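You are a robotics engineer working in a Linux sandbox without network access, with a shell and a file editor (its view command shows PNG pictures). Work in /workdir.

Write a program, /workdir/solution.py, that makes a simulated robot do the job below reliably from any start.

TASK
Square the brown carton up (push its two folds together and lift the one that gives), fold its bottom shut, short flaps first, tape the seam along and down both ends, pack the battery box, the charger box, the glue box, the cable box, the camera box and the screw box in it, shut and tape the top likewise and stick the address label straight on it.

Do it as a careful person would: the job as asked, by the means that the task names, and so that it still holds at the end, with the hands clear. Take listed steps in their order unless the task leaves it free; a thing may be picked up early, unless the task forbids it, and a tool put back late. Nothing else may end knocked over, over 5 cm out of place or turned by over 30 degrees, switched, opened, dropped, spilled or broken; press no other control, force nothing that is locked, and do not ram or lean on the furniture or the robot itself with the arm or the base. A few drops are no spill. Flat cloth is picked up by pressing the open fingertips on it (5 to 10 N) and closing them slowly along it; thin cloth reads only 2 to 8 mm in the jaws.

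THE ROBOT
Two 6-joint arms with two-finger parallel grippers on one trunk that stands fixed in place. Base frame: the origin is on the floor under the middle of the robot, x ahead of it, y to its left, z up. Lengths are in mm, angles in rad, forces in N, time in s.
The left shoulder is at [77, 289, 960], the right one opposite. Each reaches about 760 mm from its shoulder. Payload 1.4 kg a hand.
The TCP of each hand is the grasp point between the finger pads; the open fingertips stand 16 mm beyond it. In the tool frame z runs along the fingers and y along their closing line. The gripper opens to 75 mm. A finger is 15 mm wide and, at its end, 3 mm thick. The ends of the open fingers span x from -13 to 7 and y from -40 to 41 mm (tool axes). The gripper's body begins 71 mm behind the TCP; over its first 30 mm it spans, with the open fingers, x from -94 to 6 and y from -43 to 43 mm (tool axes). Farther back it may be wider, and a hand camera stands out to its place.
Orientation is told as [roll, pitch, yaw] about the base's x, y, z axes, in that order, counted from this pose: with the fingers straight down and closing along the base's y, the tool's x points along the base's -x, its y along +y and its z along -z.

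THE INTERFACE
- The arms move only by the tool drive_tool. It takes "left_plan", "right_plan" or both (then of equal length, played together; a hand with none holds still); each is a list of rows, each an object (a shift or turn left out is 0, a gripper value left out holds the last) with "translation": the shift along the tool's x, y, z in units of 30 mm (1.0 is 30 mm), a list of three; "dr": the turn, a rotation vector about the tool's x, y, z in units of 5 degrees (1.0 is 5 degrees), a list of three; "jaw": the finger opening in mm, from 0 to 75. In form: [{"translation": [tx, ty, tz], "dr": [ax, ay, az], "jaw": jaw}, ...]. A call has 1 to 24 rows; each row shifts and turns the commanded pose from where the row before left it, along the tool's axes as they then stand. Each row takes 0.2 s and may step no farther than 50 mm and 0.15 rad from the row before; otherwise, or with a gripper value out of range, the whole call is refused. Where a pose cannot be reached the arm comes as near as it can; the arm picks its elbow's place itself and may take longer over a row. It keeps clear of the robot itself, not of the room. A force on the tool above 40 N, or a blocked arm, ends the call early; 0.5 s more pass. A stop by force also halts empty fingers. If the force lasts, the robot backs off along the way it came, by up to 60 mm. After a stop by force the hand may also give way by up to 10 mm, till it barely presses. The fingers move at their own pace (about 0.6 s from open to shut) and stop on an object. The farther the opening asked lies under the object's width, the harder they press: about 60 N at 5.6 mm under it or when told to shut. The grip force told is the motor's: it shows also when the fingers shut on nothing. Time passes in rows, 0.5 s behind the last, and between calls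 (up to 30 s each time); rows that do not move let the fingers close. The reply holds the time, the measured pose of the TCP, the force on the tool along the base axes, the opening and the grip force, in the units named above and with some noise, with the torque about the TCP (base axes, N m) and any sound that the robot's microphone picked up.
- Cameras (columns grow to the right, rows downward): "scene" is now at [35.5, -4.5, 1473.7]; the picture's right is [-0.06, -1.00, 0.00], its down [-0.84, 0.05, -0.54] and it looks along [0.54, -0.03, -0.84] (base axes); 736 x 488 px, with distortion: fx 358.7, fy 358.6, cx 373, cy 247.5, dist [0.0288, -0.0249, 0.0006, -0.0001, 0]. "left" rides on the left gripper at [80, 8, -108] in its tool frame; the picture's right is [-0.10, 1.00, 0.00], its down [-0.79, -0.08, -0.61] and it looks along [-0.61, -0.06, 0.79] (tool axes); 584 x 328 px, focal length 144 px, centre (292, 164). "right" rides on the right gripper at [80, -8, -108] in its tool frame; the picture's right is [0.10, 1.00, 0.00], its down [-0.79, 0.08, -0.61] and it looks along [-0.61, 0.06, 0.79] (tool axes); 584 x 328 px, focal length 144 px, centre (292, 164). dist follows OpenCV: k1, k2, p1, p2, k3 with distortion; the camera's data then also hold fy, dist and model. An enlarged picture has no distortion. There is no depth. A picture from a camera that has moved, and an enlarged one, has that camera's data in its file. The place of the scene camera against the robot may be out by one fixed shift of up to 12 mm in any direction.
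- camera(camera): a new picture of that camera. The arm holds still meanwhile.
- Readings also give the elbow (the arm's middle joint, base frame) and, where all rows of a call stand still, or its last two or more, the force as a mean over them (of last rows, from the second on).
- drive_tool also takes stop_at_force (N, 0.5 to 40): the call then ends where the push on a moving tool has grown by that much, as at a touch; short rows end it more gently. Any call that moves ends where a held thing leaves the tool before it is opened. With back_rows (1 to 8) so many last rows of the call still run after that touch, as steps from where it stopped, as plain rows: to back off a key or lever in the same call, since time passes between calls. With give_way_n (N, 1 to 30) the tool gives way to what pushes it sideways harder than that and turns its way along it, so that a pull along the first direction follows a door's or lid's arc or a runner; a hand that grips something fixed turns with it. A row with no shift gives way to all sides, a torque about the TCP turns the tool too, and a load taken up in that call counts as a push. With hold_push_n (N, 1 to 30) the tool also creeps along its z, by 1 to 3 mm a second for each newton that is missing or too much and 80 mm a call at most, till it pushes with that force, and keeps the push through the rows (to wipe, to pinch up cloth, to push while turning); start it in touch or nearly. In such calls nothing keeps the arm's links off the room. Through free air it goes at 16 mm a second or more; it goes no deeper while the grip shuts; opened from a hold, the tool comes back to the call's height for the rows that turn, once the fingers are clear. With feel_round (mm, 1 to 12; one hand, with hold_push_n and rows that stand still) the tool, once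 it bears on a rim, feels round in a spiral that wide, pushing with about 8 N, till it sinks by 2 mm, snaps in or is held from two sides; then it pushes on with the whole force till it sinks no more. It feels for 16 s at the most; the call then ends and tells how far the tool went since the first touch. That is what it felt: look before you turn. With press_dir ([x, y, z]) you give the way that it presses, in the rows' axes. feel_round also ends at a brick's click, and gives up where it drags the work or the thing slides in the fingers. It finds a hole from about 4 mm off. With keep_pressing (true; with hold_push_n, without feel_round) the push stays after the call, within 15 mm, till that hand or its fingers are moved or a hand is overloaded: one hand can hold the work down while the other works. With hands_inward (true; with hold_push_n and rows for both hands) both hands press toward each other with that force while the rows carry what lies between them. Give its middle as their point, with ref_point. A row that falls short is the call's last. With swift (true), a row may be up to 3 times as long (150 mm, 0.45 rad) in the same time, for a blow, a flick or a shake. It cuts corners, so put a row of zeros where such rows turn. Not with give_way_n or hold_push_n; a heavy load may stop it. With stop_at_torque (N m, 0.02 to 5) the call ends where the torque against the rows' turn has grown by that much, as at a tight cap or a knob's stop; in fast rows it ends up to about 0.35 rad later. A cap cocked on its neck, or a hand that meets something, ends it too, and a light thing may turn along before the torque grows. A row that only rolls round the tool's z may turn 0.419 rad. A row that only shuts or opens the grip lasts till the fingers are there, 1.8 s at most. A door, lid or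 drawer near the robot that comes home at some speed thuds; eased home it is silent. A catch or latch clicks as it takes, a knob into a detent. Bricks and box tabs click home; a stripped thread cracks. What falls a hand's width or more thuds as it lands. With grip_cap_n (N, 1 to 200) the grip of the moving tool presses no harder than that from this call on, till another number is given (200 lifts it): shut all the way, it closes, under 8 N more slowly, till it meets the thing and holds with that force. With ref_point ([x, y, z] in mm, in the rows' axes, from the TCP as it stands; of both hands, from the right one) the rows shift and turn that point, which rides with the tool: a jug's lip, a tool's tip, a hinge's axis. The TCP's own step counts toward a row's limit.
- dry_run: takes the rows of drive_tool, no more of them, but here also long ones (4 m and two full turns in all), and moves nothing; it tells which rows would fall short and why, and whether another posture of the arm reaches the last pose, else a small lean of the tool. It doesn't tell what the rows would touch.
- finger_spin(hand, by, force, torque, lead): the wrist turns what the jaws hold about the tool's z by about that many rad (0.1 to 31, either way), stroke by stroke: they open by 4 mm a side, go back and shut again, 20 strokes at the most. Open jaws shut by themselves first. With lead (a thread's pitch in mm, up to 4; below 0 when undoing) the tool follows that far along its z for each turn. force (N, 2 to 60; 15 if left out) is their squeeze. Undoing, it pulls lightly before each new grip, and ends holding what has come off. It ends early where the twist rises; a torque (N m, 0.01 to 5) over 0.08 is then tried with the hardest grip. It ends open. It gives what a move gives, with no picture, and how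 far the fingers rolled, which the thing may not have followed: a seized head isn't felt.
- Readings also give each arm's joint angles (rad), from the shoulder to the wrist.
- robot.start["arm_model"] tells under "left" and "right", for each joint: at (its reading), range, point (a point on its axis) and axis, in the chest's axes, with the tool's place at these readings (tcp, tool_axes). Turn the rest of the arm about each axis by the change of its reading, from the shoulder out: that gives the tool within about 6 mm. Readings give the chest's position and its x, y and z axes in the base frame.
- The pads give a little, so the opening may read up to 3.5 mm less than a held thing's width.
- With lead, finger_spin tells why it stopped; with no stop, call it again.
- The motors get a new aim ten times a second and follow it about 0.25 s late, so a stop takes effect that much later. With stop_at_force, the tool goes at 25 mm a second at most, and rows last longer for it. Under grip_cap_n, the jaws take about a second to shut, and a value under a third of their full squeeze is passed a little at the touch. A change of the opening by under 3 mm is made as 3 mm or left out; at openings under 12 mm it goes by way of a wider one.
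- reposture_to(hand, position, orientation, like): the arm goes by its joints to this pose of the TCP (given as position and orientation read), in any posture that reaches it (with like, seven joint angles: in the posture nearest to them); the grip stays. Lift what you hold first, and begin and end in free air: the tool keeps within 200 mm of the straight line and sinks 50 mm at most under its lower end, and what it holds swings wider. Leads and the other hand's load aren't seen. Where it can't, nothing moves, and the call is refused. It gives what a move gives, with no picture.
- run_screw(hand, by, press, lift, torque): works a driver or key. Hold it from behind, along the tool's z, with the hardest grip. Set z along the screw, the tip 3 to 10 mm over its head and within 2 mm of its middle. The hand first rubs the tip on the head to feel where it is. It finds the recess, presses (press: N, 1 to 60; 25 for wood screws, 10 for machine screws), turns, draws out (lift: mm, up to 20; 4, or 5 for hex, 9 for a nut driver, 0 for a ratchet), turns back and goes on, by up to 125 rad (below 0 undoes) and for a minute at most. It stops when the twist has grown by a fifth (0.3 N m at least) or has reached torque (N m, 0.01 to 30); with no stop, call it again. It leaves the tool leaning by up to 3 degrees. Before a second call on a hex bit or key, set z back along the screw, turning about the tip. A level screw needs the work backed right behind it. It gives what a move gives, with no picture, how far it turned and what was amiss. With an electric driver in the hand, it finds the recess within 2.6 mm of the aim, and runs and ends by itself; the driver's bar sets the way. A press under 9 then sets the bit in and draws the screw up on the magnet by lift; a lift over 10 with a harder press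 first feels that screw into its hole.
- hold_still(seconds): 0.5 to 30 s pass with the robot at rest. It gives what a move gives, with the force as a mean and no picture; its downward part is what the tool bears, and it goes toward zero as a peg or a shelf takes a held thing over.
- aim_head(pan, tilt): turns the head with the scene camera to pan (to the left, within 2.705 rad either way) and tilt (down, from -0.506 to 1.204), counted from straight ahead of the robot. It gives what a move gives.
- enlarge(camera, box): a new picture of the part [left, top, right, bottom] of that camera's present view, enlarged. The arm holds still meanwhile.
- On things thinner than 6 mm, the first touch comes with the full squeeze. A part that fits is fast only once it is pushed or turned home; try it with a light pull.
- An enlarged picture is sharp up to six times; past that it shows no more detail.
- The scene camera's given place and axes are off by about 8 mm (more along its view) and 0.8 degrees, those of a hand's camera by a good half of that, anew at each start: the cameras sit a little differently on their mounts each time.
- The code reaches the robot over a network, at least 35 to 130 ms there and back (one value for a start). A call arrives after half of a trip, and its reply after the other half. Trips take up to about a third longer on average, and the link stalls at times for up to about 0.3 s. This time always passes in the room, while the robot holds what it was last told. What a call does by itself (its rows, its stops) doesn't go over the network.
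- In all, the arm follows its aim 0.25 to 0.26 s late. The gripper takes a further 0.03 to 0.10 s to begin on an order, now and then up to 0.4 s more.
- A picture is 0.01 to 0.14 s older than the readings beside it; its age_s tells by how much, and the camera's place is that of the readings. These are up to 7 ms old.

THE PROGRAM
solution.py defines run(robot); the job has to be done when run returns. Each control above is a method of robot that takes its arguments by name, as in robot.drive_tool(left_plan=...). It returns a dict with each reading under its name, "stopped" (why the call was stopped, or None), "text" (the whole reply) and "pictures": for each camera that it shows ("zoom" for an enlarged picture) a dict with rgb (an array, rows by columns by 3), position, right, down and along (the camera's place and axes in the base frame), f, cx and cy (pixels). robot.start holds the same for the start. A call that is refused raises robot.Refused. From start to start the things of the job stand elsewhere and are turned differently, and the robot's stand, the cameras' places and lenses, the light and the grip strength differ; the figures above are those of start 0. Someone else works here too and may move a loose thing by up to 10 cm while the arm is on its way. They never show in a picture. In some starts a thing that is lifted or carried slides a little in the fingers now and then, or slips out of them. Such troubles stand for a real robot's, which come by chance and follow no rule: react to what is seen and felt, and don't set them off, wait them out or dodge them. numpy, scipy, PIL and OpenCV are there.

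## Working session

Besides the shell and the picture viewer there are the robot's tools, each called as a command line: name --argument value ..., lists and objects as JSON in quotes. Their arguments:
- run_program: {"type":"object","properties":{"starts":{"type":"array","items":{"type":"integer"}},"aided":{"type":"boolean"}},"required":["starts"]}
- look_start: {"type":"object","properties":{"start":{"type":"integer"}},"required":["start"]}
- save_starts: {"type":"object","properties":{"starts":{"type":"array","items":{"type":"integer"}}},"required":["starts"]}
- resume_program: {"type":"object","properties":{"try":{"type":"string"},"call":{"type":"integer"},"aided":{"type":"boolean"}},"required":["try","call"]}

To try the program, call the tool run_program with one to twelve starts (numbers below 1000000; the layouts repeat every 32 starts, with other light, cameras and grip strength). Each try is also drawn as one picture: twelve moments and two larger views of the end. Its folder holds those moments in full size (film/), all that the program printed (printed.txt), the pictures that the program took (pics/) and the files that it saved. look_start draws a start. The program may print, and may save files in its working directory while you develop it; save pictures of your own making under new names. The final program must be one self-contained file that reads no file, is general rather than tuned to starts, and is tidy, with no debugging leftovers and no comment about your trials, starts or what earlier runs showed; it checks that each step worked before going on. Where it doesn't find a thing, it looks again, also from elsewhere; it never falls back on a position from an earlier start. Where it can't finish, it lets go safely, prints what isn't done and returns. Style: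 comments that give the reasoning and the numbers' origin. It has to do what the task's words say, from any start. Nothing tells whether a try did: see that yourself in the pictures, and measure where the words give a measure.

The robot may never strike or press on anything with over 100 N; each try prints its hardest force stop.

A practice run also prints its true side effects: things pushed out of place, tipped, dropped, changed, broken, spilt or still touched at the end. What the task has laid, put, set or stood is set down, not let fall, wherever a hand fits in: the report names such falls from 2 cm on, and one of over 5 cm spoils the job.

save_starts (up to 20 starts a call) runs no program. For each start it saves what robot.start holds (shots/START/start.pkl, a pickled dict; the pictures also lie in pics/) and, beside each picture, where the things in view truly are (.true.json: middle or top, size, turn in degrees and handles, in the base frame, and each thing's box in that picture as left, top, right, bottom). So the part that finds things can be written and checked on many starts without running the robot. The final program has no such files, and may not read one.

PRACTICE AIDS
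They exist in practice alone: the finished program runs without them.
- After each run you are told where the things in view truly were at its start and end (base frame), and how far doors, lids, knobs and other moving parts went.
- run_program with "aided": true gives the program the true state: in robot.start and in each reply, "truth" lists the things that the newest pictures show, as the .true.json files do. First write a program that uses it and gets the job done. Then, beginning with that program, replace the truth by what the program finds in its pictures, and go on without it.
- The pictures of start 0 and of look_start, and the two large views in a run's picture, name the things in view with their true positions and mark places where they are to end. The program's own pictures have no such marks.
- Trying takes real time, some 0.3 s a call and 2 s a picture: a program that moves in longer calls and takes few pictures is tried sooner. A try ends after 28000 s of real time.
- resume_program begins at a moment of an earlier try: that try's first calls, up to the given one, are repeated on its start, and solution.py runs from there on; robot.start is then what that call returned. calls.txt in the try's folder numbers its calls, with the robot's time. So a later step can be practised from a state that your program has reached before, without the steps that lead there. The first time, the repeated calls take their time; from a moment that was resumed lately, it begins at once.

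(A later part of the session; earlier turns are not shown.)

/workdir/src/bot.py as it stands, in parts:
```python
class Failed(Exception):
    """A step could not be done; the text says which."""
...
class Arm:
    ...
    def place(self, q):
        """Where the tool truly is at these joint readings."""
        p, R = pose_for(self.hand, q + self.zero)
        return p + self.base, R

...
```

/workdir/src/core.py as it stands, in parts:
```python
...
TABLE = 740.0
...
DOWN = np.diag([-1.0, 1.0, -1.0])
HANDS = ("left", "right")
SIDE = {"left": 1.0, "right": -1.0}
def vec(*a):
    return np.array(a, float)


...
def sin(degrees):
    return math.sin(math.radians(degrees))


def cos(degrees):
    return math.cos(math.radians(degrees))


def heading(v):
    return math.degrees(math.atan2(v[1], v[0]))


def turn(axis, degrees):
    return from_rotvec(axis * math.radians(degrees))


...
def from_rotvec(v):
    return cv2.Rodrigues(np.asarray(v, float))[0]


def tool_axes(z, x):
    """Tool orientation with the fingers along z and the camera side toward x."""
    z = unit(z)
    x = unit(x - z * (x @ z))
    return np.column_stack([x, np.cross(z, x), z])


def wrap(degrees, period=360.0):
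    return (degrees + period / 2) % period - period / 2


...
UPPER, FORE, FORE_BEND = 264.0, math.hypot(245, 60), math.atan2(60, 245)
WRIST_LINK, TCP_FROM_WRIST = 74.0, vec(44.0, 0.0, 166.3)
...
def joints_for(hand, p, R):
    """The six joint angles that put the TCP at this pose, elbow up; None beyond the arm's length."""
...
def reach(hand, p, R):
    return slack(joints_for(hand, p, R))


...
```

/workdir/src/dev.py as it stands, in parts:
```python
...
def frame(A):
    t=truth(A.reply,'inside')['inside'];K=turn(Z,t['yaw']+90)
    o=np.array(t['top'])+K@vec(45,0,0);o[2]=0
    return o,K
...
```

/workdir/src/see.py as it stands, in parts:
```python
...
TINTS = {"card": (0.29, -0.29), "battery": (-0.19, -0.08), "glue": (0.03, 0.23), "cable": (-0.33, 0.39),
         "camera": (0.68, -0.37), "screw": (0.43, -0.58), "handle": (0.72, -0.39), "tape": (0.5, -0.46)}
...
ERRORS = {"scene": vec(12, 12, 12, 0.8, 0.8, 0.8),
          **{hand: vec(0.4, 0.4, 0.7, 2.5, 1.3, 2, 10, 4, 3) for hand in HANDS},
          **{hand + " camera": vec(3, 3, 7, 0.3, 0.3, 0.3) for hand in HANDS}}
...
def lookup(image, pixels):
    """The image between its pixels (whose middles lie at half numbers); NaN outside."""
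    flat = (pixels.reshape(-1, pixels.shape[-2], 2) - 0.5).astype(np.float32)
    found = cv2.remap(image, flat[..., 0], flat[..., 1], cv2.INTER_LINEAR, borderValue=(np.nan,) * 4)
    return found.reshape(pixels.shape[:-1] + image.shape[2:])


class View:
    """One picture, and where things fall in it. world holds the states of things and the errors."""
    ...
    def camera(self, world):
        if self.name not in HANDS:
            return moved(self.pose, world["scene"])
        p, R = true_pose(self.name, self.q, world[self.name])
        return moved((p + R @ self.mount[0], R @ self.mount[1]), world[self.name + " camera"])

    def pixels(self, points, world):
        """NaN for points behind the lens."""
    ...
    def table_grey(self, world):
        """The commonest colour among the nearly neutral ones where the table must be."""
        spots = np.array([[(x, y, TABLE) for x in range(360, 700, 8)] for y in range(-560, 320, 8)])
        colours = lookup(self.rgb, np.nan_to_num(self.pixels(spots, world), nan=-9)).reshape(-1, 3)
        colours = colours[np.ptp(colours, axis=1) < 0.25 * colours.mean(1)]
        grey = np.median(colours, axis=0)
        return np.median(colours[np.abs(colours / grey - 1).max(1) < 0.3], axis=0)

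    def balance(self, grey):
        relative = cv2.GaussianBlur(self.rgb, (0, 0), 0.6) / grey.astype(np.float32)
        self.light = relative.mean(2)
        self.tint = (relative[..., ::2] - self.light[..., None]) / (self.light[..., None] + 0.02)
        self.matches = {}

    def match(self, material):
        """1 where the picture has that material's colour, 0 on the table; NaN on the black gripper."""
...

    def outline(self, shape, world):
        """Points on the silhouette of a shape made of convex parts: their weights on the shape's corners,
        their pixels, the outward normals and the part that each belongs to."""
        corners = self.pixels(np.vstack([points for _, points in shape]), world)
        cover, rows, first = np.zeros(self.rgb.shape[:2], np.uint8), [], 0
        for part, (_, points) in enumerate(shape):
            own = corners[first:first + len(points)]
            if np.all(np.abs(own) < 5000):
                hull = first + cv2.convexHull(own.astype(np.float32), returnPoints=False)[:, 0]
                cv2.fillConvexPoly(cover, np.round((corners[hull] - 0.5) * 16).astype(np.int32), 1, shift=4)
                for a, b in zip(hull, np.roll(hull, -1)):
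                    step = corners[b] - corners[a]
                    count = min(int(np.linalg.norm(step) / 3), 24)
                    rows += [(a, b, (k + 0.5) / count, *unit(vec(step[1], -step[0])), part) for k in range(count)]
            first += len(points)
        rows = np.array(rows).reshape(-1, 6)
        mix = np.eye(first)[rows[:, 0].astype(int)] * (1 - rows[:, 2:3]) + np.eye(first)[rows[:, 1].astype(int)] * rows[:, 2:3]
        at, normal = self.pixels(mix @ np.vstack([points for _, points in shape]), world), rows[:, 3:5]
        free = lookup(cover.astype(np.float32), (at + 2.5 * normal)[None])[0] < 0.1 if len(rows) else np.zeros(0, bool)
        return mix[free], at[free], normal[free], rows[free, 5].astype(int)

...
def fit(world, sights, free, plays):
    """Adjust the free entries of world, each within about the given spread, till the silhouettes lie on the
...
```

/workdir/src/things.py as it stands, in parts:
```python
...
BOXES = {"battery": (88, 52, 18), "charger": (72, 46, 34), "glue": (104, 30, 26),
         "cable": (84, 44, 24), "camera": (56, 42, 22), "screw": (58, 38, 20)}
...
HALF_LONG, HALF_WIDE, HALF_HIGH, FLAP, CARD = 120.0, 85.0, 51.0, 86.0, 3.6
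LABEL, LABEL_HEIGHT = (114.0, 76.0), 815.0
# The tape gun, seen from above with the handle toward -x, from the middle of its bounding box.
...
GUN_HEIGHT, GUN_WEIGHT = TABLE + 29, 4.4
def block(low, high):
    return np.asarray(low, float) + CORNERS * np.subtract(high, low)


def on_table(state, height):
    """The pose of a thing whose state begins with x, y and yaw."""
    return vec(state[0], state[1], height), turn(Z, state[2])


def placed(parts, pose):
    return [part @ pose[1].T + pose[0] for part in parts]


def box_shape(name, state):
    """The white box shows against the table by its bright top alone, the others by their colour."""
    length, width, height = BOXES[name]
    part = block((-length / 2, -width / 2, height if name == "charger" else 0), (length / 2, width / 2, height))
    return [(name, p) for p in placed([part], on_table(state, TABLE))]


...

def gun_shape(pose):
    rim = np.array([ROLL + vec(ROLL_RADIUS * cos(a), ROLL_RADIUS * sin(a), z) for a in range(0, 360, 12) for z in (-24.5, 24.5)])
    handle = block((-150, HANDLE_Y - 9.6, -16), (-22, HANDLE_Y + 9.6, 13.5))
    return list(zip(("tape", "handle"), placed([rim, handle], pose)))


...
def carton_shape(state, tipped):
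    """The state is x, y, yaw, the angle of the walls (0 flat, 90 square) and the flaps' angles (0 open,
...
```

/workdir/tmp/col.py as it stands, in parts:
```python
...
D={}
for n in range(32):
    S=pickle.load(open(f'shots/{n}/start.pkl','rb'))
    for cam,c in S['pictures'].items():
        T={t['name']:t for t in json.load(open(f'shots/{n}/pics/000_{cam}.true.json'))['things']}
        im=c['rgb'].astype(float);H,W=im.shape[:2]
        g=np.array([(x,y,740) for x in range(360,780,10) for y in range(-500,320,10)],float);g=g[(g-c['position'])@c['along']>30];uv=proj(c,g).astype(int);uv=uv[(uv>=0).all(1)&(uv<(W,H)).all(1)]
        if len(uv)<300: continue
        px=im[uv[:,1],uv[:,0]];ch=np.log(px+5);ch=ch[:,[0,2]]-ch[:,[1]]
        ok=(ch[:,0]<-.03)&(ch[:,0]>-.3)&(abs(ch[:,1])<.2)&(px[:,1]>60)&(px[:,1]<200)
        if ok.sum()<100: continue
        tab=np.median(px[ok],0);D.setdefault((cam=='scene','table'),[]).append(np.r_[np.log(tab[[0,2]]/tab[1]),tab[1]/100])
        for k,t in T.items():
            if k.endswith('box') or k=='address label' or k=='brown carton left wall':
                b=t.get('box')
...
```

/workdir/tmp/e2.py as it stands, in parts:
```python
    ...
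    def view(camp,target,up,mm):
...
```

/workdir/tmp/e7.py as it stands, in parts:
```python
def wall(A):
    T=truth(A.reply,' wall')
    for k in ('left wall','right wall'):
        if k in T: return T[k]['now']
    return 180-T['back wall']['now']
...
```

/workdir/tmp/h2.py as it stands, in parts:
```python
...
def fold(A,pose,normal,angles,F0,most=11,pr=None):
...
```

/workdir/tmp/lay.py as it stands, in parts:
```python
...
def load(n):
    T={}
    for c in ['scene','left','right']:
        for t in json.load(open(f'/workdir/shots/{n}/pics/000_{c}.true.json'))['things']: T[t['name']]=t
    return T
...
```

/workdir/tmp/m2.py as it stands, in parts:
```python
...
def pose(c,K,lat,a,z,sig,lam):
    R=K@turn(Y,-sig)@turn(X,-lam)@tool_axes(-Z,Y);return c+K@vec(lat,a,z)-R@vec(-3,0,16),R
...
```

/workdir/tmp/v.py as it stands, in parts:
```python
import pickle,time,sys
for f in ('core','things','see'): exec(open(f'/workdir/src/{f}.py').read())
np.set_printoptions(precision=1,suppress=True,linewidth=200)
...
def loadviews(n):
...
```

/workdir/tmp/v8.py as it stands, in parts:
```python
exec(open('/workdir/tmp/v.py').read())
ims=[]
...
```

View /workdir/tmp/t.png

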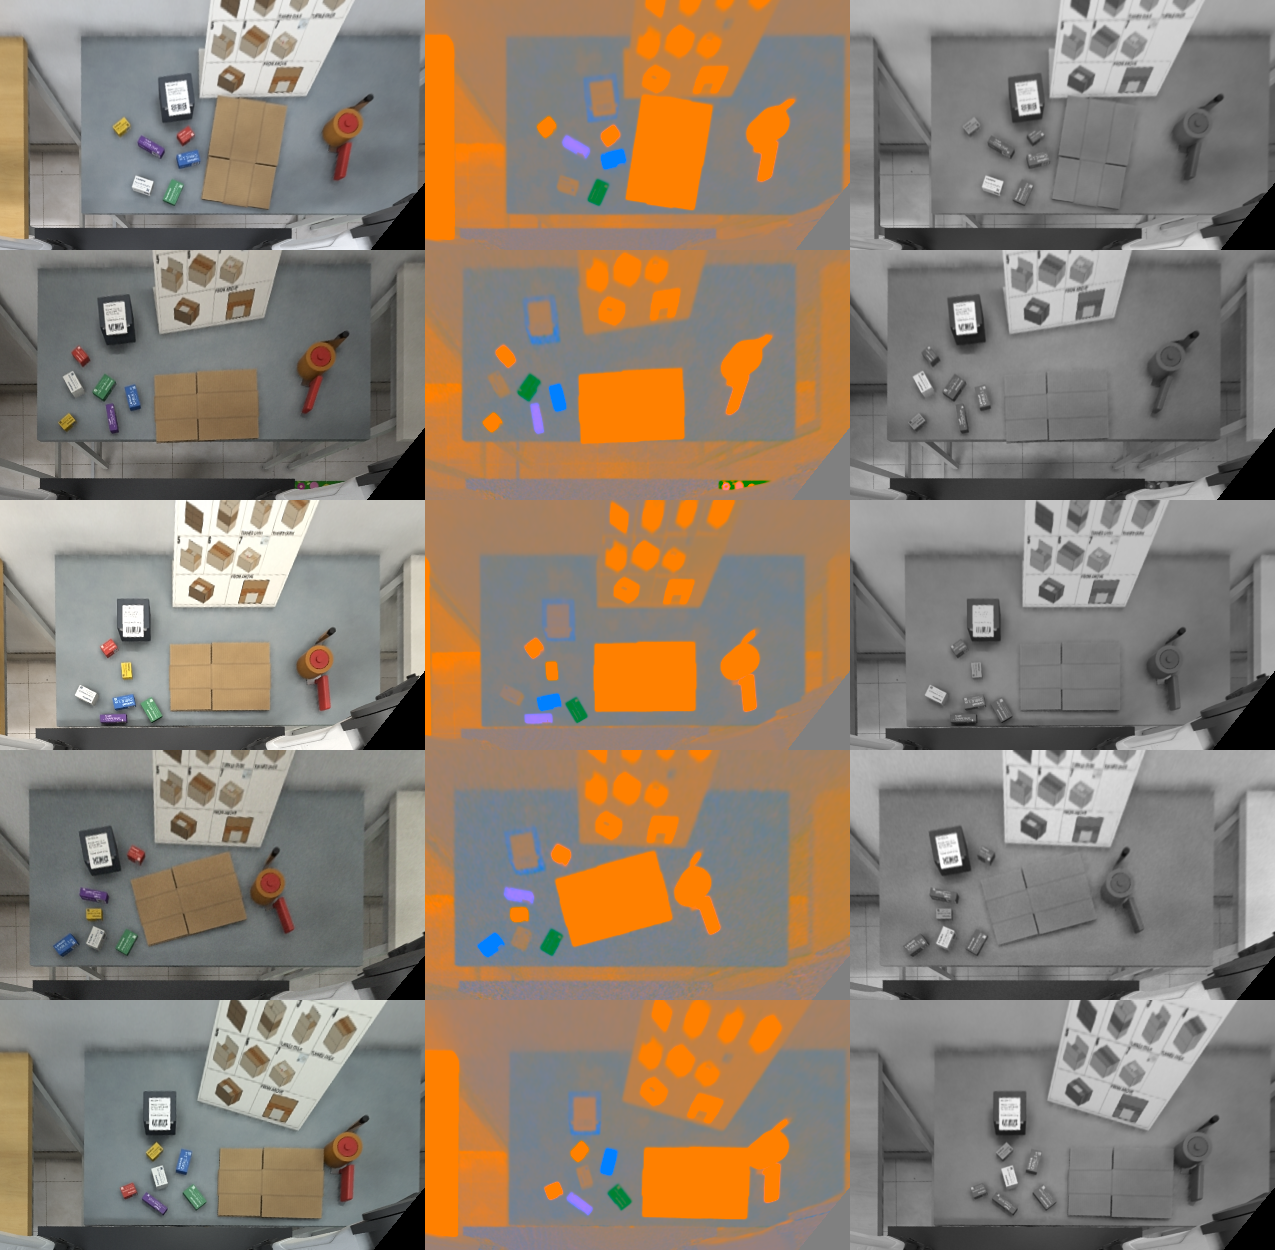

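```bash
cd /workdir && cat > src/find.py <<'E'


# ---------------------------------------------------------------- finding things that may be anywhere

CELL = 3.0
GRID = np.stack(np.meshgrid(np.arange(120, 1100, CELL), np.arange(-1000, 650, CELL), 0.0, indexing="ij"), -1)[:, :, 0]


def from_above(view, world, image, height):
    """The image as it would look from straight above, if all in it lay at this height."""
    return np.nan_to_num(lookup(image.astype(np.float32), view.pixels(GRID + height * Z, world)))


def paint(canvas, corners, grow=0):
    """Fill the convex hull of corners (column, row), grown by so many cells."""
    hull = cv2.convexHull(np.round(corners).astype(np.int32))
    cv2.fillConvexPoly(canvas, hull, 1)
    if grow:
        cv2.polylines(canvas, [hull], True, 1, 2 * grow)


def largest_patch(mask, smooth):
    """The cells of the largest patch, with specks and threads under smooth cells taken away."""
    mask = cv2.morphologyEx(mask.astype(np.uint8), cv2.MORPH_OPEN, np.ones((smooth, smooth), np.uint8))
    count, patches, stats, _ = cv2.connectedComponentsWithStats(mask)
    if count < 2:
        raise Failed("the table and its board are not in sight")
    return GRID[patches == 1 + np.argmax(stats[1:, cv2.CC_STAT_AREA])]


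def find_table(view, world):
    """Near right and far left corner. The table stands square to the robot and is bluer than floor and wall."""
    warmth = cv2.GaussianBlur(view.tint[..., 0] - view.tint[..., 1], (0, 0), 1)
    cells = largest_patch(from_above(view, world, (warmth < 0.045) & (view.light > 0.55), TABLE) > 0.5, 7)
    return np.percentile(cells[:, :2], 0.5, axis=0), np.percentile(cells[:, :2], 99.5, axis=0)


def find_board(view, world, table):
    """Middle (x, y) and yaw of the instruction board's foot: the longest side of the white patch that faces the robot."""
    on_it = np.all((GRID[..., :2] > table[0]) & (GRID[..., :2] < table[1]), axis=2)
    cells = largest_patch(on_it & (from_above(view, world, view.match("white"), TABLE) > 0.4), 1)
    hull = cv2.approxPolyDP(cv2.convexHull(cells[:, :2].astype(np.float32)), 8, True)[:, 0].astype(float)
    a, b = max(zip(hull, np.roll(hull, -1, 0)), key=lambda side: side[0][1] - side[1][1])
    return vec(*(a + b) / 2, heading(a - b) - 90)


def search(view, world, shape, yaws, known):
    """Slide and turn the shape (a function of x, y, yaw) over the table to where its colours fill it and end at
    its outline; what the known shapes cover is left out. Gives that place and a score of at most 1."""
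    covered = np.zeros(view.light.shape, np.uint8)
    for _, points in sum(known, []):
        corners = view.pixels(points, world)
        if np.all(np.abs(corners) < 5000):
            paint(covered, corners, 1)
    parts = shape(np.zeros(3))
    maps = {material: from_above(view, world, view.likeliest(material) * (1 - covered), points[:, 2].max()) for material, points in parts}
    half = int(max(np.linalg.norm(points[:, :2], axis=1).max() for _, points in parts) / CELL) + 6
    allowed = np.all((GRID[..., :2] > world["table"][0]) & (GRID[..., :2] < world["table"][1] - (120, 0)), axis=2)
    best = (None, -1.0)
    for yaw in yaws:
        score = 0
        for material, image in maps.items():
            inner, outer = np.zeros((2, 2 * half + 1, 2 * half + 1), np.float32)
            for points in (points for kind, points in shape(vec(0, 0, yaw)) if kind == material):
                paint(inner, points[:, 1::-1] / CELL + half)
                paint(outer, points[:, 1::-1] / CELL + half, 5)
            rim = outer - inner
            score = score + cv2.filter2D(image, -1, inner / inner.sum() - 0.8 * rim / rim.sum()) * allowed / len(maps)
        if score.max() > best[1]:
            best = vec(*GRID[np.unravel_index(score.argmax(), score.shape)][:2], yaw), float(score.max())
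    return best
E
python3 - <<'E'
s=open('/workdir/src/see.py').read()
s=s.replace('''    def outline(self''','''    def likeliest(self, material):
        """Its match, but only where no material of a truly different colour fits better."""
        like = np.nan_to_num(self.match(material))
        if material in TINTS:
            off = {other: np.linalg.norm(self.tint - np.float32(tint), axis=2) for other, tint in TINTS.items()}
            like = like * (off[material] < np.min(list(off.values()), axis=0) + 0.04)
        return like

    def outline(self''')
open('/workdir/src/see.py','w').write(s)
s=open('/workdir/tmp/v.py').read()
s=s.replace("('core','things','see')","('core','bot','things','see','find')")
open('/workdir/tmp/v.py','w').write(s)
s=open('/workdir/src/things.py').read()
s=s.replace('''def gun_shape(''','''def board_shape(state):
    half = BOARD[0] / 2
    foot, K = on_table(state, TABLE)
    return [("white", p) for p in placed([block((0, -half, 0), (3, half, BOARD[1]))], (foot, K @ turn(Y, BOARD_LEAN)))]


def gun_shape(''').replace("LABEL, LABEL_HEIGHT =","BOARD, BOARD_LEAN = (410.0, 280.0), 15.0\nLABEL, LABEL_HEIGHT =")
open('/workdir/src/things.py','w').write(s)
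E
cat > tmp/v9.py <<'E'
exec(open('/workdir/tmp/v.py').read())
import json
def shot(n):
    st=pickle.load(open(f'/workdir/shots/{n}/start.pkl','rb'));v=View(st['pictures']['scene'],'scene',st);world={k:e*0 for k,e in ERRORS.items()};v.balance(v.table_grey(world))
    T={t['name']:t for t in json.load(open(f'/workdir/shots/{n}/pics/000_scene.true.json'))['things']}
    true={b:vec(*T[b+' box']['centre'][:2],T[b+' box']['yaw']) for b in BOXES if b+' box' in T}
    if 'address label' in T: t=T['address label'];true['label']=vec(*t['centre'][:2],t['yaw']+90)
    return [v],world,true
def bs(w):
    d=w['b'];foot,K=on_table(d,TABLE+d[6]);return [("white", p) for p in placed([block((0,-d[3]/2,0),(1,d[3]/2,d[4]))],(foot,K@turn(Y,d[5])))]
for n in (20,7,26,19,18):
    V,world,true=loadviews(n);v=V[0];t=time.time()
    world['table']=find_table(v,world);world['board']=find_board(v,world,world['table']);known=[board_shape(world['board'])]
    print(n,world['table'],world['board'])
    for k,f,yaws in [('gun',lambda s:gun_shape(on_table(s,GUN_HEIGHT)),range(-180,180,10)),('carton',lambda s:carton_shape(np.r_[s,2,np.zeros(8)],0),range(-90,90,5)),('label',label_shape,range(-90,90,10))]+[(b,lambda s,b=b:box_shape(b,s),range(-90,90,10)) for b in BOXES]:
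        s,q=search(v,world,f,yaws,known);known.append(f(s));e=s-true.get(k,s)[:3];e[2]=wrap(e[2],180);print('  ',k[:4],e.round().astype(int),round(q,2),end='')
    print(time.time()-t)
    w=pickle.load(open('tmp/refs.pkl','rb'))[n];w['b']=np.r_[world['board'],410,280,15,0]
    print(fit(w,[(u,[bs]) for u in V[:3]+V[15:]],{'b':vec(15,15,5,20,20,8,5)},(20,10,5,3)),w['b'])
E
python3 tmp/v9.py
```

```text
20 (array([ 249., -310.]), array([957., 323.])) [ 717.  -226.     2.3]
   gun [0 0 0] 0.04   cart [ 6 -5 -1] 0.79   labe [ 6 -1  3] 0.34   batt [ 1 -2  4] 0.8   char [ 2 -2 -2] 0.84   glue [ 2 -5  0] 0.72   cabl [-20  -1 -13] 0.22   came [-423 -914  -35] 0.0   scre [ 1 -3  1] 0.854.621936798095703
0.15783664459161148 [ 702.9 -213.     1.1  407.5  279.8   20.9    1.9]
7 (array([ 342., -826.]), array([1041.,  497.])) [ 804.  -196.     9.1]
   gun [-36  11   8] 0.52   cart [ -3 -18   3] 0.88   labe [ -9 -19  -6] 0.77   batt [ -8 -21   5] 0.79   char [ -6 -24   1] 0.76   glue [ -5 -20   0] 0.8   cabl [-10 -20  -4] 0.74   came [-10 -22  -2] 0.59   scre [ -7 -26   9] 0.854.317034721374512
0.5469432314410481 [ 801.7 -175.6    8.4  419.8  279.2   27.7    1. ]
26 (array([ 204., -862.]), array([882., 425.])) [ 681. -244.    0.]
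   gun [-18  55   5] 0.58   cart [ 3 13  0] 0.94   labe [-7  7  0] 0.72   batt [2 5 0] 0.8   char [-1  1  7] 0.65   glue [ 1  0 -1] 0.82   cabl [-2  1 -1] 0.75   came [-10   2  14] 0.66   scre [-6  3 -3] 0.794.3343915939331055
0.5800756620428752 [ 681.4 -258.8   -0.1  417.8  289.2   26.1    0.9]
19 (array([ 237., -799.]), array([951., 530.])) [ 726.  -178.    -2.5]
   gun [-31  29  10] 0.48   cart [-2  4  0] 0.89   labe [-3  5  0] 0.85   batt [-6  1 -1] 0.79   char [-4  3  3] 0.79   glue [-7  1  0] 0.66   cabl [-6  1  3] 0.78   came [-10   3  19] 0.62   scre [-9  1 -1] 0.874.28577184677124
0.45866364665911663 [ 726.3 -180.6   -2.1  418.3  280.    25.3    0.1]
18 (array([ 201., -997.]), array([930., 386.])) [ 645.  -343.   -16.6]
   gun [-19  14   2] 0.52   cart [ 4 -8  1] 0.89   labe [ 4 -9  0] 0.8   batt [ 2 -6  2] 0.76   char [ 4 -7 -6] 0.81   glue [ 4 -8 -4] 0.76   cabl [-1 -8  4] 0.7   came [  2 -12  -2] 0.68   scre [ -2 -10   6] 0.854.469698190689087
0.7016491754122939 [ 634.1 -326.5  -16.5  420.1  298.6   29.6    2.3]
```

```bash
cd /workdir && python3 - <<'E'
s=open('/workdir/src/find.py').read()
a=s.index("def largest_patch");b=s.index("def search")
s=s[:a]+'''def patches(mask, least):
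    """The cells of each patch of at least so many square mm, the largest first."""
    count, number, stats, _ = cv2.connectedComponentsWithStats(mask.astype(np.uint8))
    areas = stats[:, cv2.CC_STAT_AREA] * CELL ** 2
    return [GRID[number == k][:, :2] for k in sorted(range(1, count), key=lambda k: -areas[k]) if areas[k] > least]


def find_table(view, world):
    """Near right and far left corner. The table stands square to the robot and is bluer than floor and wall."""
    warmth = cv2.GaussianBlur(view.tint[..., 0] - view.tint[..., 1], (0, 0), 1)
    mask = from_above(view, world, (warmth < 0.045) & (view.light > 0.6), TABLE) > 0.5
    found = patches(cv2.morphologyEx(mask.astype(np.uint8), cv2.MORPH_OPEN, np.ones((11, 11))), 250 ** 2)
    if not found:
        raise Failed("the table is not in sight")
    return np.percentile(np.vstack(found), (0.3, 99.7), axis=0)


def find_board(view, world):
    """Middle (x, y) and yaw of the instruction board's foot: the longest side of the white patch that faces the robot."""
    on_it = np.all((GRID[..., :2] > world["table"][0]) & (GRID[..., :2] < world["table"][1]), axis=2)
    found = patches(on_it & (from_above(view, world, view.match("white"), TABLE) > 0.4), 130 ** 2)
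    if not found:
        raise Failed("the instruction board is not in sight")
    hull = cv2.approxPolyDP(cv2.convexHull(found[0].astype(np.float32)), 8, True)[:, 0].astype(float)
    a, b = max(zip(hull, np.roll(hull, -1, 0)), key=lambda side: side[0][1] - side[1][1])
    return vec(*(a + b) / 2, heading(a - b) - 90)


'''+s[b:]
s=s.replace("points[:, 2].max()) for","points[:, 2].mean()) for")
open('/workdir/src/find.py','w').write(s)
s=open('/workdir/src/things.py').read()
s=s.replace("(410.0, 280.0), 15.0","(420.0, 297.0), 25.0")
open('/workdir/src/things.py','w').write(s)
s=open('/workdir/tmp/v9.py').read()
s=s.replace("find_board(v,world,world['table'])","find_board(v,world)")
s=s[:s.index("    w=pickle.load(open('tmp/refs")]
s+='''for n in range(32):
    V,world,true=shot(n);v=V[0]
    try: world['table']=find_table(v,world)
    except Failed: world['table']=np.array([[200,-800],[950,450]])
    try: known=[board_shape(find_board(v,world))]
    except Failed: known=[]
    print(n,world['table'].ravel().astype(int),end='')
    for k,f,yaws in [('label',label_shape,range(-90,90,10))]+[(b,lambda s,b=b:box_shape(b,s),range(-90,90,10)) for b in BOXES]:
        if k not in true: continue
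        s,q=search(v,world,f,yaws,known);known.append(f(s));e=s-true[k];e[2]=wrap(e[2],180)
        print('',k[:3],int(q*100),*(['BAD']*int(np.linalg.norm(e[:2])>35)),end='')
    print()
'''
open('/workdir/tmp/v9.py','w').write(s)
E
python3 tmp/v9.py
```

```text
20 [[  249. -1000.]
 [  957.   323.]] [ 717.  -359.5    0.8]
   gun [0 0 0] 0.58   cart [ 6 -5 -1] 0.81   labe [ 9 -4  3] 0.82   batt [ 7 -2  4] 0.79   char [ 2 -2 -2] 0.84   glue [ 8 -2 10] 0.71   cabl [ 7 -4  7] 0.79   came [ 9 -2  5] 0.73   scre [7 0 1] 0.854.438506126403809
7 [[ 342. -826.]
 [1044.  500.]] [ 804.  -196.     9.1]
   gun [-18  -1   8] 0.55   cart [ -3 -18   3] 0.87   labe [ -9 -19  -6] 0.77   batt [ -2 -18   5] 0.78   char [ -6 -24   1] 0.76   glue [  1 -17   0] 0.79   cabl [ -4 -17  -4] 0.74   came [ -1 -19  -2] 0.6   scre [ -1 -20   9] 0.864.378142833709717
26 [[ 201. -865.]
 [ 885.  428.]] [ 681. -244.    0.]
   gun [-6 43  5] 0.63   cart [ 6 13  0] 0.94   labe [-7  7  0] 0.72   batt [5 8 0] 0.8   char [-1  1  7] 0.65   glue [ 4  3 -1] 0.82   cabl [ 1  4 -1] 0.74   came [-4  5 14] 0.66   scre [-3  3 -3] 0.84.544686317443848
19 [[ 237. -802.]
 [ 954.  533.]] [ 726.  -178.    -2.5]
   gun [-16   8   0] 0.55   cart [1 1 0] 0.88   labe [-3  5  0] 0.85   batt [-3  4 -1] 0.79   char [-4  3  3] 0.79   glue [2 7 0] 0.65   cabl [-3  7  3] 0.76   came [-1  6 19] 0.63   scre [-3  4 -1] 0.884.401721715927124
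18 [[  204. -1000.]
 [  936.   371.]] [ 645.  -343.   -16.6]
   gun [-4 -1  2] 0.62   cart [  4 -11   1] 0.89   labe [ 4 -9  0] 0.8   batt [ 5 -6  2] 0.75   char [ 4 -7 -6] 0.81   glue [ 7 -8 -4] 0.75   cabl [ 5 -8  4] 0.71   came [ 5 -9 -2] 0.69   scre [  4 -10   6] 0.854.391300201416016
0 [ 294 -916  987  641] lab 75 bat 78 cha 76 glu 8 BAD cab 63 cam 24 scr 72
1 [ 336 -757 1059  470] lab 80 bat 76 cha 85 glu 68 cab 71 cam 67 scr 86
2 [ 339 -820 1071  530] lab 83 bat 75 cha 82 glu 77 cab 75 cam 68 scr 78
3 [ 216 -916  891  371] lab 77 BAD bat 82 cha 71 glu 74 cab 81 BAD cam 59 scr 84 BAD
4 [ 285 -664  978  329] lab 79 bat 81 cha 78 glu 77 cab 76 cam 67 scr 83
5 [ 237 -523  936  320] lab 82 bat 77 cha 80 glu 72 cab 76 cam 74 scr 84
6 [ 240 -844  939  533] lab 80 bat 78 cha 76 glu 78 cab 75 cam 65 scr 82
7 [ 339 -880 1098  587] lab 78 bat 74 cha 77 BAD glu 75 cab 76 cam 63 scr 84
8 [ 291 -343 1005  425] lab 82 bat 79 cha 85 glu 75 cab 71 cam 60 scr 86
9 [ 210 -550  915  476] lab 79 bat 80 cha 65 BAD glu 68 cab 75 cam 70 scr 88
10 [ 246 -703  966  332] lab 63 BAD bat 78 cha 80 glu 72 cab 75 cam 71 scr 80 BAD
11 [ 243 -859 1092  488] lab 79 bat 75 cha 72 BAD glu 40 cab 78 cam 69 scr 86
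12 [ 189 -169  888  410] lab 89 bat 39 BAD cha 74 BAD glu 14 BAD cab 0 BAD cam 61 scr 0 BAD
13 [ 243 -997 1086  323] lab 81 bat 80 cha 82 glu 76 cab 76 cam 66 scr 86
14 [ 201 -721  903  377] lab 52 bat 80 cha 78 glu 74 cab 76 cam 32 scr 84
15 [ 339 -163 1029  485] lab 77 bat 80 cha 81 glu 75 cab 74 cam 61 scr 82
16 [ 336 -826 1056  524] lab 80 bat 76 cha 78 glu 66 cab 70 cam 60 scr 87
17 [ 285 -841  969  467] lab 81 bat 79 cha 72 glu 12 BAD cab 51 cam 64 scr 82
18 [ 204 -409  924  320] lab 81 bat 74 cha 81 glu 75 cab 70 cam 68 scr 86
19 [ 234 -796  951  527] lab 83 bat 78 cha 78 glu 50 cab 76 cam 66 scr 52
20 [ 246 -820  954  323] lab 71 bat 78 cha 84 glu 71 cab 80 cam 71 scr 86
21 [ 195 -487  876  428] lab 80 bat 78 cha 82 glu 76 cab 77 cam 73 scr 78
22 [ 249 -709  936  506] lab 72 bat 80 cha 80 glu 80 cab 79 cam 0 BAD scr 65
23 [ 258 -277  969  383] lab 82 bat 76 cha 76 glu 74 cab 72 cam 67 scr 88
24 [ 132 -982 1080  374] lab 82 bat 75 cha 84 glu 76 cab 75 cam 72 scr 84
25 [ 288 -850  984  464] lab 69 BAD bat 78 cha 68 BAD glu 75 cab 77 cam 61 scr 25
26 [ 201 -865  915  422] lab 62 BAD bat 81 cha 81 BAD glu 81 cab 77 cam 0 BAD scr 77
27 [ 189 -526  855  452] lab 75 bat 80 cha 81 glu 77 cab 77 cam 68 scr 86
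28 [ 252 -775 1089  533] lab 78 bat 74 cha 84 glu 70 cab 74 cam 63 scr 80
29 [ 195 -586  900  461] lab 80 bat 81 cha 76 glu 78 cab 60 cam 59 scr 82
30 [ 207 -580  886  461] lab 60 BAD bat 83 cha 81 glu 19 BAD cab 75 cam 63 scr 87
31 [ 237 -880  912  422] lab 79 bat 80 cha 64 BAD glu 73 cab 76 cam 0 BAD scr 82
```

```bash
cd /workdir && python3 - <<'E'
s=open('/workdir/src/find.py').read()
s=s.replace('''    return np.percentile(np.vstack(found), (0.3, 99.7), axis=0)
''','''    x, y = np.vstack(found).T
    near = np.percentile([x[y == line].min() for line in np.unique(y)], 30)
    spans = np.array([(y[x == line].min(), y[x == line].max()) for line in np.unique(x)])
    return np.array([(near, np.percentile(spans[:, 0], 30)), (near + TABLE_USED, np.percentile(spans[:, 1], 60))])
''').replace("CELL = 3.0\n","CELL = 3.0\n# The table is 700 deep; its last part lies in the wall's shadow and holds nothing.\nTABLE_USED = 620.0\n").replace('world["table"][1] - (120, 0))','world["table"][1])')
open('/workdir/src/find.py','w').write(s)
E
cat > src/room.py <<'E'


# ---------------------------------------------------------------- keeping clear

# The middle of the fingertips' ends, and their corner on the camera's side, in the tool frame.
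TIP, TIP_CORNER = vec(-3, 0, 16), vec(7, 0, 16)
# A finger as balls (x, y from its pad, z, radius), then the gripper's body and the camera on its stalk.
FINGER_BALLS = np.array([(-8, 1, 12, 4), (2, 1, 12, 4), (-20, 3, -15, 6), (0, 3, -15, 6), (-55, 8, -55, 8), (-3, 8, -55, 8), (-35, 25, -55, 8)])
BODY_BALLS = np.array([(-44 + r * cos(a), 0.85 * r * sin(a), z, 12) for z, r in ((-81, 38), (-100, 38), (-135, 28), (-166, 25)) for a in range(0, 360, 45)]
                      + [(30, 0, -112, 10), (55, 0, -112, 10), (85, 0, -112, 24)])
# The robot's own stand reaches to x = 160 and up to z = 870.
STAND = vec(0, 0, 430), np.eye(3), vec(160, 500, 440)
TABLE_TOP = vec(600, 0, TABLE - 50), np.eye(3), vec(420, 1100, 50)


def leaning(yaw, forward, leftward, roll=0.0):
    """Fingers down, then leant forward and to the left of the heading yaw, then rolled about themselves."""
    return turn(Z, yaw) @ turn(Y, -forward) @ turn(X, leftward) @ DOWN @ turn(Z, roll)


def tip_at(point, R, tip=TIP):
    return point - R @ tip, R


def shifted(pose, by):
    return pose[0] + by, pose[1]


def local(place, *point):
    """A point given ahead of and left of a place (x, y, yaw), and by its height over the floor."""
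    return vec(place[0], place[1], 0) + turn(Z, place[2]) @ vec(*point)


def cuboid(shape, K):
    """Middle, axes and half sizes of the block with these axes that holds the shape."""
    corners = np.vstack([points for _, points in shape]) @ K
    return K @ (corners.max(0) + corners.min(0)) / 2, K, np.ptp(corners, axis=0) / 2


def arm_balls(hand, pose, width, carried=np.zeros((0, 4))):
    """Balls (x, y, z, radius) that cover the hand, what it carries, and the arm up to the elbow."""
    finger = FINGER_BALLS + (0, width / 2, 0, 0)
    balls = np.vstack([finger, finger * (1, -1, 1, 1), BODY_BALLS, carried])
    balls[:, :3] = balls[:, :3] @ pose[1].T + pose[0]
    q = joints_for(hand, *pose)
    if q is None:
        return balls
    swung, fore = from_rotvec(-SIDE[hand] * q[0] * Z), q[1] + q[2] - FORE_BEND
    elbow = vec(60, 300 * SIDE[hand], 960) + swung @ vec(20 + UPPER * math.sin(q[1]), 0, UPPER * math.cos(q[1]))
    forearm = swung @ vec(FORE * math.sin(fore), 0, FORE * math.cos(fore))
    links = [(*(elbow + forearm * t), 50 - 10 * t) for t in (0, 0.25, 0.5, 0.75, 1)]
    return np.vstack([balls, links, (*(pose[0] - pose[1] @ TCP_FROM_WRIST), 42)])


def gap(balls, blocks):
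    """The least distance between any ball and any block; negative where they overlap."""
    least = 1000.0
    for middle, K, half in blocks:
        beyond = np.abs((balls[:, :3] - middle) @ K) - half
        least = min(least, (np.linalg.norm(np.maximum(beyond, 0), axis=1) + np.minimum(beyond.max(1), 0) - balls[:, 3]).min())
    return least


def gap_between(balls, others):
    return (np.linalg.norm(balls[:, None, :3] - others[:, :3], axis=2) - balls[:, 3:] - others[:, 3]).min()
E
cat > src/poses.py <<'E'


# ---------------------------------------------------------------- the hands' poses at the carton

def both(pose_of):
    return {hand: pose_of(hand) for hand in HANDS}


def ledge_pose(place, ahead, height):
    """The left fingertip at the near edge of the flat carton, leant so far that the rising flap misses it."""
    return tip_at(local(place, ahead, -25, height), leaning(place[2], 34, -25, 90))


def lifter(place):
    """The right fingers as a wedge that slides under the right fold."""
    return leaning(place[2], 10, 40)


def lifting_pose(place, angle, table=TABLE + 2.5):
    """The right fingertip behind the wall that rises; it starts at the fold and moves to the wall's face."""
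    R = lifter(place)
    at_fold = local(place, -35, -HALF_LONG - 172 * cos(angle), table + 2 + 172 * sin(angle)) + R[:, 2] * min(4 + angle, 25)
    on_wall = local(place, -20, -HALF_LONG - 150 * cos(angle) - 8 * sin(angle), table + 2 + 150 * sin(angle) - 8 * cos(angle))
    return tip_at(at_fold + (on_wall - at_fold) * np.clip((angle - 60) / 30, 0, 1), R)


def poke_pose(hand, point, yaw, forward, out=HALF_LONG + 3):
    """A shut fingertip on the middle of an end wall."""
    side = SIDE[hand]
    return tip_at(point + turn(Z, yaw) @ Y * side * out, leaning(yaw, forward, -42 * side))


def short_flap_pose(hand, place, top, angle, off=3.0):
    """A fingertip outside a short flap. Past 100 degrees it moves toward the crease and stands more upright,
    to stay clear of the end wall."""
    side, past = SIDE[hand], max(angle - 100, 0)
    arm = 68 - 0.3 * past
    point = local(place, 0, side * (HALF_LONG + 1 - arm * sin(angle) + off * cos(angle)), top - 4 + arm * cos(angle) + off * sin(angle))
    return tip_at(point, leaning(place[2], 5, -side * (28 - 0.3 * past), 90 * side))


def long_flap_pose(hand, place, top, angle, off=3.0):
    """The left fingertip outside the near long flap, the right one outside the far flap."""
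    side, arm = SIDE[hand], 70 - 0.4 * max(angle - 50, 0)
    point = local(place, -side * (HALF_WIDE + 2 - arm * sin(angle) + off * cos(angle)), 0, top - 1 + arm * cos(angle) + off * sin(angle))
    return tip_at(point, leaning(place[2], 10 if hand == "left" else 0, -45 * side, 90 * side))


def straddle_pose(place, top, above):
    """The open left fingers astride the seam, one on each long flap."""
    return tip_at(local(place, 0, 45, top + 1 + above), leaning(place[2], 0, -55, 90), TIP_CORNER)


def pin_pose(place, top, above):
    """The left fingertip on the far flap, beside the roller's track."""
    return tip_at(local(place, 66, 30, top + above), leaning(place[2] - 142, 52, 0, -90))


def taping_pose(place, roller, along, height, pitch, aside=0.0):
    """The right hand level, across the seam, with the gun's head down and pitched toward the way it goes."""
    return tip_at(local(place, aside, along, height), leaning(place[2], 90, 0, pitch), roller)


def packing_pose(place, ahead, along, height, forward, rightward):
    """The left hand lengthwise in the carton: only so is there room for its body and its camera."""
    return tip_at(local(place, ahead, along, height), leaning(place[2], forward, -rightward, 90))
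E
cat > tmp/m1.py <<'E'
for f in ('core','bot','things','see','find','room','poses'): exec(open(f'/workdir/src/{f}.py').read())
FLIP=tool_axes(-Z,X);roller=FLIP.T@(ROLLER-vec(-55,HANDLE_Y,0))
GB=np.array([(*(FLIP.T@(p-vec(-55,HANDLE_Y,0))),r) for p,r in ((ROLL,56),(ROLLER,14),(vec(-140,HANDLE_Y,0),16))])
def steps(x,y):
    P=(x,y,0);T=(x,y,42);D={}
    D['square']=[('left',ledge_pose(P,a,h)) for a,h in ((-160,746),(-131,746),(-160,800))]+[('right',lifting_pose(P,a)) for a in (0,30,60,90,135)]
    D['flip']=[(h,poke_pose(h,vec(x,y,z),0,f,o)) for h in HANDS for z,f,o in ((849,70,165),(829,70,123),(920,25,123),(895,-20,123),(876,-20,165),(807,-20,165))]
    D['short']=[(h,short_flap_pose(h,P,top,a)) for h in HANDS for top in (930,846) for a in (0,45,90,155)]
    D['long']=[(h,long_flap_pose(h,P,top,a,o)) for h in HANDS for top in (930,846) for a,o in ((0,18),(45,3),(90,3))]
    D['turn']=[(h,poke_pose(h,vec(x,y,z),yw,15 if h=='left' else 55,o)) for h in HANDS for z in (880,810) for yw in (0,42) for o in (123,165)]
    D['hold']=[('left',p) for top in (930,846) for p in (straddle_pose(T,top,75),straddle_pose(T,top,0),pin_pose(T,top,0),pin_pose(T,top,40))]
    D['tape']=[('right',taping_pose(T,roller,a,top+z,g)) for top in (930,846) for a,z,g in ((-170,-55,25),(-135,-55,25),(-130,12,25),(-30,12,20),(40,12,0),(100,12,-50),(135,10,-55),(135,-52,-58),(175,-52,-50),(175,50,-40))]
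    D['pack']=[('left',p) for p in (packing_pose(P,0,-15,960,10,15),packing_pose(P,0,-15,753,0,0),packing_pose(P,0,-15,800,0,0),packing_pose(P,45,-15,770,22,0),packing_pose(P,45,-15,800,18,0),packing_pose(P,-45,-15,765,-18,5))]
    return D
if __name__=='__main__':
  xs=range(480,320,-20);ys=range(20,-200,-20)
  M={(x,y):{k:(min(reach(h,*p) for h,p in v),min(gap(arm_balls(h,p,0,GB if k=='tape' else GB[:0]),[STAND]) for h,p in v)) for k,v in steps(x,y).items()} for x in xs for y in ys}
  names=list(M[480,20])
  for grp in (names[:4],names[4:]):
    print('    '+''.join(f'{k:36s}' for k in grp));print('    '+(''.join(f'{abs(y)//10:3d}' for y in ys)+'   ')*4)
    for x in xs: print(x,'   '.join(''.join('  B' if M[x,y][k][1]<0 and M[x,y][k][0]>0 else '  .' if M[x,y][k][0]<0 else f'{min(99,M[x,y][k][0]*100):3.0f}' for y in ys) for k in grp))
E
python3 tmp/m1.py; python3 tmp/v9.py | grep -v gun | cut -c1-40 | paste - - - -
```

```text
    square                              flip                                short                               long                                
      2  0  2  4  6  8 10 12 14 16 18     2  0  2  4  6  8 10 12 14 16 18     2  0  2  4  6  8 10 12 14 16 18     2  0  2  4  6  8 10 12 14 16 18   
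480  64 72 69 64 58 52 46 39 32 24 15     .  .  .  .  .  .  .  .  .  .  .    18 19 18 17 15 12  .  .  .  .  .     .  .  .  .  .  .  .  .  .  .  .
460  60 68 73 67 61 56 50 43 36 29 21     .  .  .  .  .  .  .  .  .  .  .    24 25 24 22 20 17 15 11  .  .  .     .  .  .  .  .  .  .  .  .  .  .
440   B  B  B  B  B  B  B  B  B  B  B     2  6  2  .  .  .  .  .  .  .  .    28 30 28 26 24 21 18 15 12  .  .     .  .  .  .  .  .  .  .  .  .  .
420   B  B  B  B  B  B  B  B  B  B  B    10 13 10  6  1  .  .  .  .  .  .    32 34 32 29 27 24 21 18 14 11  .     .  .  .  .  .  .  .  .  .  .  .
400   B  B  B  B  B  B  B  B  B  B  B     6  5  6  7  8  3  .  .  .  .  .    34 37 34 32 29 26 23 20 16 12  9     .  5 18 18 17 15 12  8  3  .  .
380   B  B  B  B  B  B  B  B  B  B  B     .  .  .  .  2  5  5  .  .  .  .    37 39 37 34 31 28 24 21 17 13  9    31 32 32 30 28 25 21 17 13  7  2
360   B  B  B  B  B  B  B  B  B  B  B     .  .  .  .  .  .  3  5  0  .  .    38 41 38 35 32 29 25 21 17 14 10    43 42 41 38 36 32 28 24 19 14  8
340   B  B  B  B  B  B  B  B  B  B  B     .  .  .  .  .  .  .  3  5  0  .    40 43 40 36 33 29 25 21 17 13  9    51 49 47 45 42 38 34 29 24 19 13
    turn                                hold                                tape                                pack                                
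      2  0  2  4  6  8 10 12 14 16 18     2  0  2  4  6  8 10 12 14 16 18     2  0  2  4  6  8 10 12 14 16 18     2  0  2  4  6  8 10 12 14 16 18   
480   .  .  .  .  .  .  .  .  .  .  .     .  .  .  .  .  .  .  .  .  .  .    45 39 34 28 23 18 13  8  3  .  .     .  .  .  .  .  .  .  .  .  .  .
460  26 17  0  .  .  .  .  .  .  .  .     .  .  .  .  .  .  .  .  .  .  .    44 38 33 28 22 17 12  7  2  .  .     .  .  .  .  .  .  .  .  .  .  .
440  21 24 27 20  6  .  .  .  .  .  .     4  9 14 18 21 20 10  .  .  .  .    43 38 32 27 22 16 11  6  1  .  .    14  .  .  .  .  .  .  .  .  .  .
420   B  B  B  B  B  B  .  .  .  .  .    15 21 26 31 34 38 40 37 28 15  .    43 37 32 26 21 16 11  6  0  .  .    25 18  5  .  .  .  .  .  .  .  .
400   B  B  B  B  B  B  B  .  .  .  .    24 30 35 40 44 48 51 53 53 45 35     B  B  B  B  B  B  B  B  .  .  .    34 28 21  8  .  .  .  .  .  .  .
380   B  B  B  B  B  B  B  B  .  .  .    31 37 43 48 52 56 60 62 64 65 57     B  B  B  B  B  B  B  B  B  .  .    41 37 30 22  4  .  .  .  .  .  .
360   .  .  B  B  B  B  B  B  .  .  .    37 43 49 55 59 64 67 70 71 73 73     B  B  B  B  B  B  B  B  B  .  .    48 44 38 32 23  .  .  .  .  .  .
340   .  .  .  B  B  B  B  B  B  .  .    34 39 45 51 57 64 69 70 72 74 75     B  B  B  B  B  B  B  B  B  .  .    50 48 45 39 32 20  .  .  .  .  .
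20 [[  246. -1000.]	 [  866.   326.]] [ 717.  -359.5    0.8]	7 [[ 339. -829.]	 [ 959.  500.]] [ 805.5 -223.     9.3]
26 [[ 201. -868.]	 [ 821.  428.]] [ 681. -244.    0.]	19 [[ 237. -805.]	 [ 857.  536.]] [ 726.  -178.    -2.5]
18 [[  204. -1000.]	 [  824.   320.]] [ 645.  -343.   -16.6]	0 [ 294 -916  914  518] lab 75 bat 78 ch	1 [ 336 -669  956  473] lab 80 bat 76 ch
2 [ 339 -820  959  530] lab 83 bat 75 ch	3 [ 216 -919  836  371] lab 77 BAD bat 8	4 [ 285 -637  905  329] lab 79 bat 81 ch	5 [ 237 -148  857  320] lab 82 bat 77 ch
6 [ 240 -778  860  455] lab 80 bat 78 ch	7 [ 339 -844  959  524] lab 78 bat 74 ch	8 [ 291 -130  911  425] lab 82 bat 79 ch	9 [ 210 -508  830  476] lab 79 bat 80 ch
10 [ 249 -646  869   -1] lab 52 BAD bat 	11 [ 246 -796  866  383] lab 79 bat 75 c	12 [189 -94 809 407] lab 89 bat 37 BAD c	13 [  240 -1000   860   323] lab 81 bat 
14 [ 201 -694  821  377] lab 60 BAD bat 	15 [ 336 -109  956  485] lab 77 bat 80 c	16 [ 336 -826  956  527] lab 80 bat 76 c	17 [ 285 -841  905  464] lab 81 bat 79 c
18 [ 204 -217  824  317] lab 81 bat 74 c	19 [ 234 -788  854  530] lab 83 bat 78 c	20 [ 246 -802  866  326] lab 70 bat 78 c	21 [195 -88 815 428] lab 80 bat 78 cha 8
22 [ 249 -690  869  506] lab 72 bat 80 c	23 [ 258 -157  878  383] lab 82 bat 76 c	24 [ 249 -802  869  374] lab 82 bat 75 c	25 [ 288 -831  908  464] lab 69 BAD bat 
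26 [ 249 -839  869  422] lab 62 BAD bat 	27 [ 189 -487  809  452] lab 75 bat 80 c	28 [ 258 -733  878  485] lab 78 bat 74 c	29 [ 195 -562  815  461] lab 80 bat 81 c
30 [ 207 -541  827  461] lab 60 BAD bat 	31 [ 237 -883  857  422] lab 79 bat 80 c		
```

```bash
cd /workdir && grep -l dry_run tmp/*.py runs/*/solution.py | head; grep -h -A12 "dry_run" runs/049*/solution.py | head -40; head -c 900 runs/049*/printed.txt
```

```text
tmp/e1.py
tmp/k1.py
runs/005_start12/solution.py
runs/049_start25/solution.py
runs/051_start25/solution.py
        r=robot.dry_run(right_plan=rows_between(p,R,*g,1));return r['text']
    print(dry(gun_pose(A,vec(420,-60,950),40,0)))
    for az in (35,45,55):
        for top in (930,848):
            s=f'az{az} top{top}: '
            for cy in (30,-30,-90):
                for cx in (360,380,400,420,440,460,480,500):
                    t=dry(gun_pose(A,vec(cx,cy,top-50)+135*turn(Z,az)@Y,az,-55))
                    if 'short' not in t or 'no row' in t.lower(): break
                    last=t
                s+=f' y{cy}:x{cx}'
            print(s)
    print(last)
every row is in reach
az35 top930:  y30:x420 y-30:x360 y-90:x360
az35 top848:  y30:x420 y-30:x380 y-90:x360
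az45 top930:  y30:x360 y-30:x380 y-90:x360
az45 top848:  y30:x440 y-30:x380 y-90:x360
az55 top930:  y30:x400 y-30:x380 y-90:x360
az55 top848:  y30:x400 y-30:x380 y-90:x360
right hand would fall short: row 1 (row 1: the arm would meet the robot's body; short by 26.0 mm and 0.052 rad; no clear posture reaches the last pose from here; it does with the tool turned by [-0.175, 0.122, 0.157] rad about the base axes)
```

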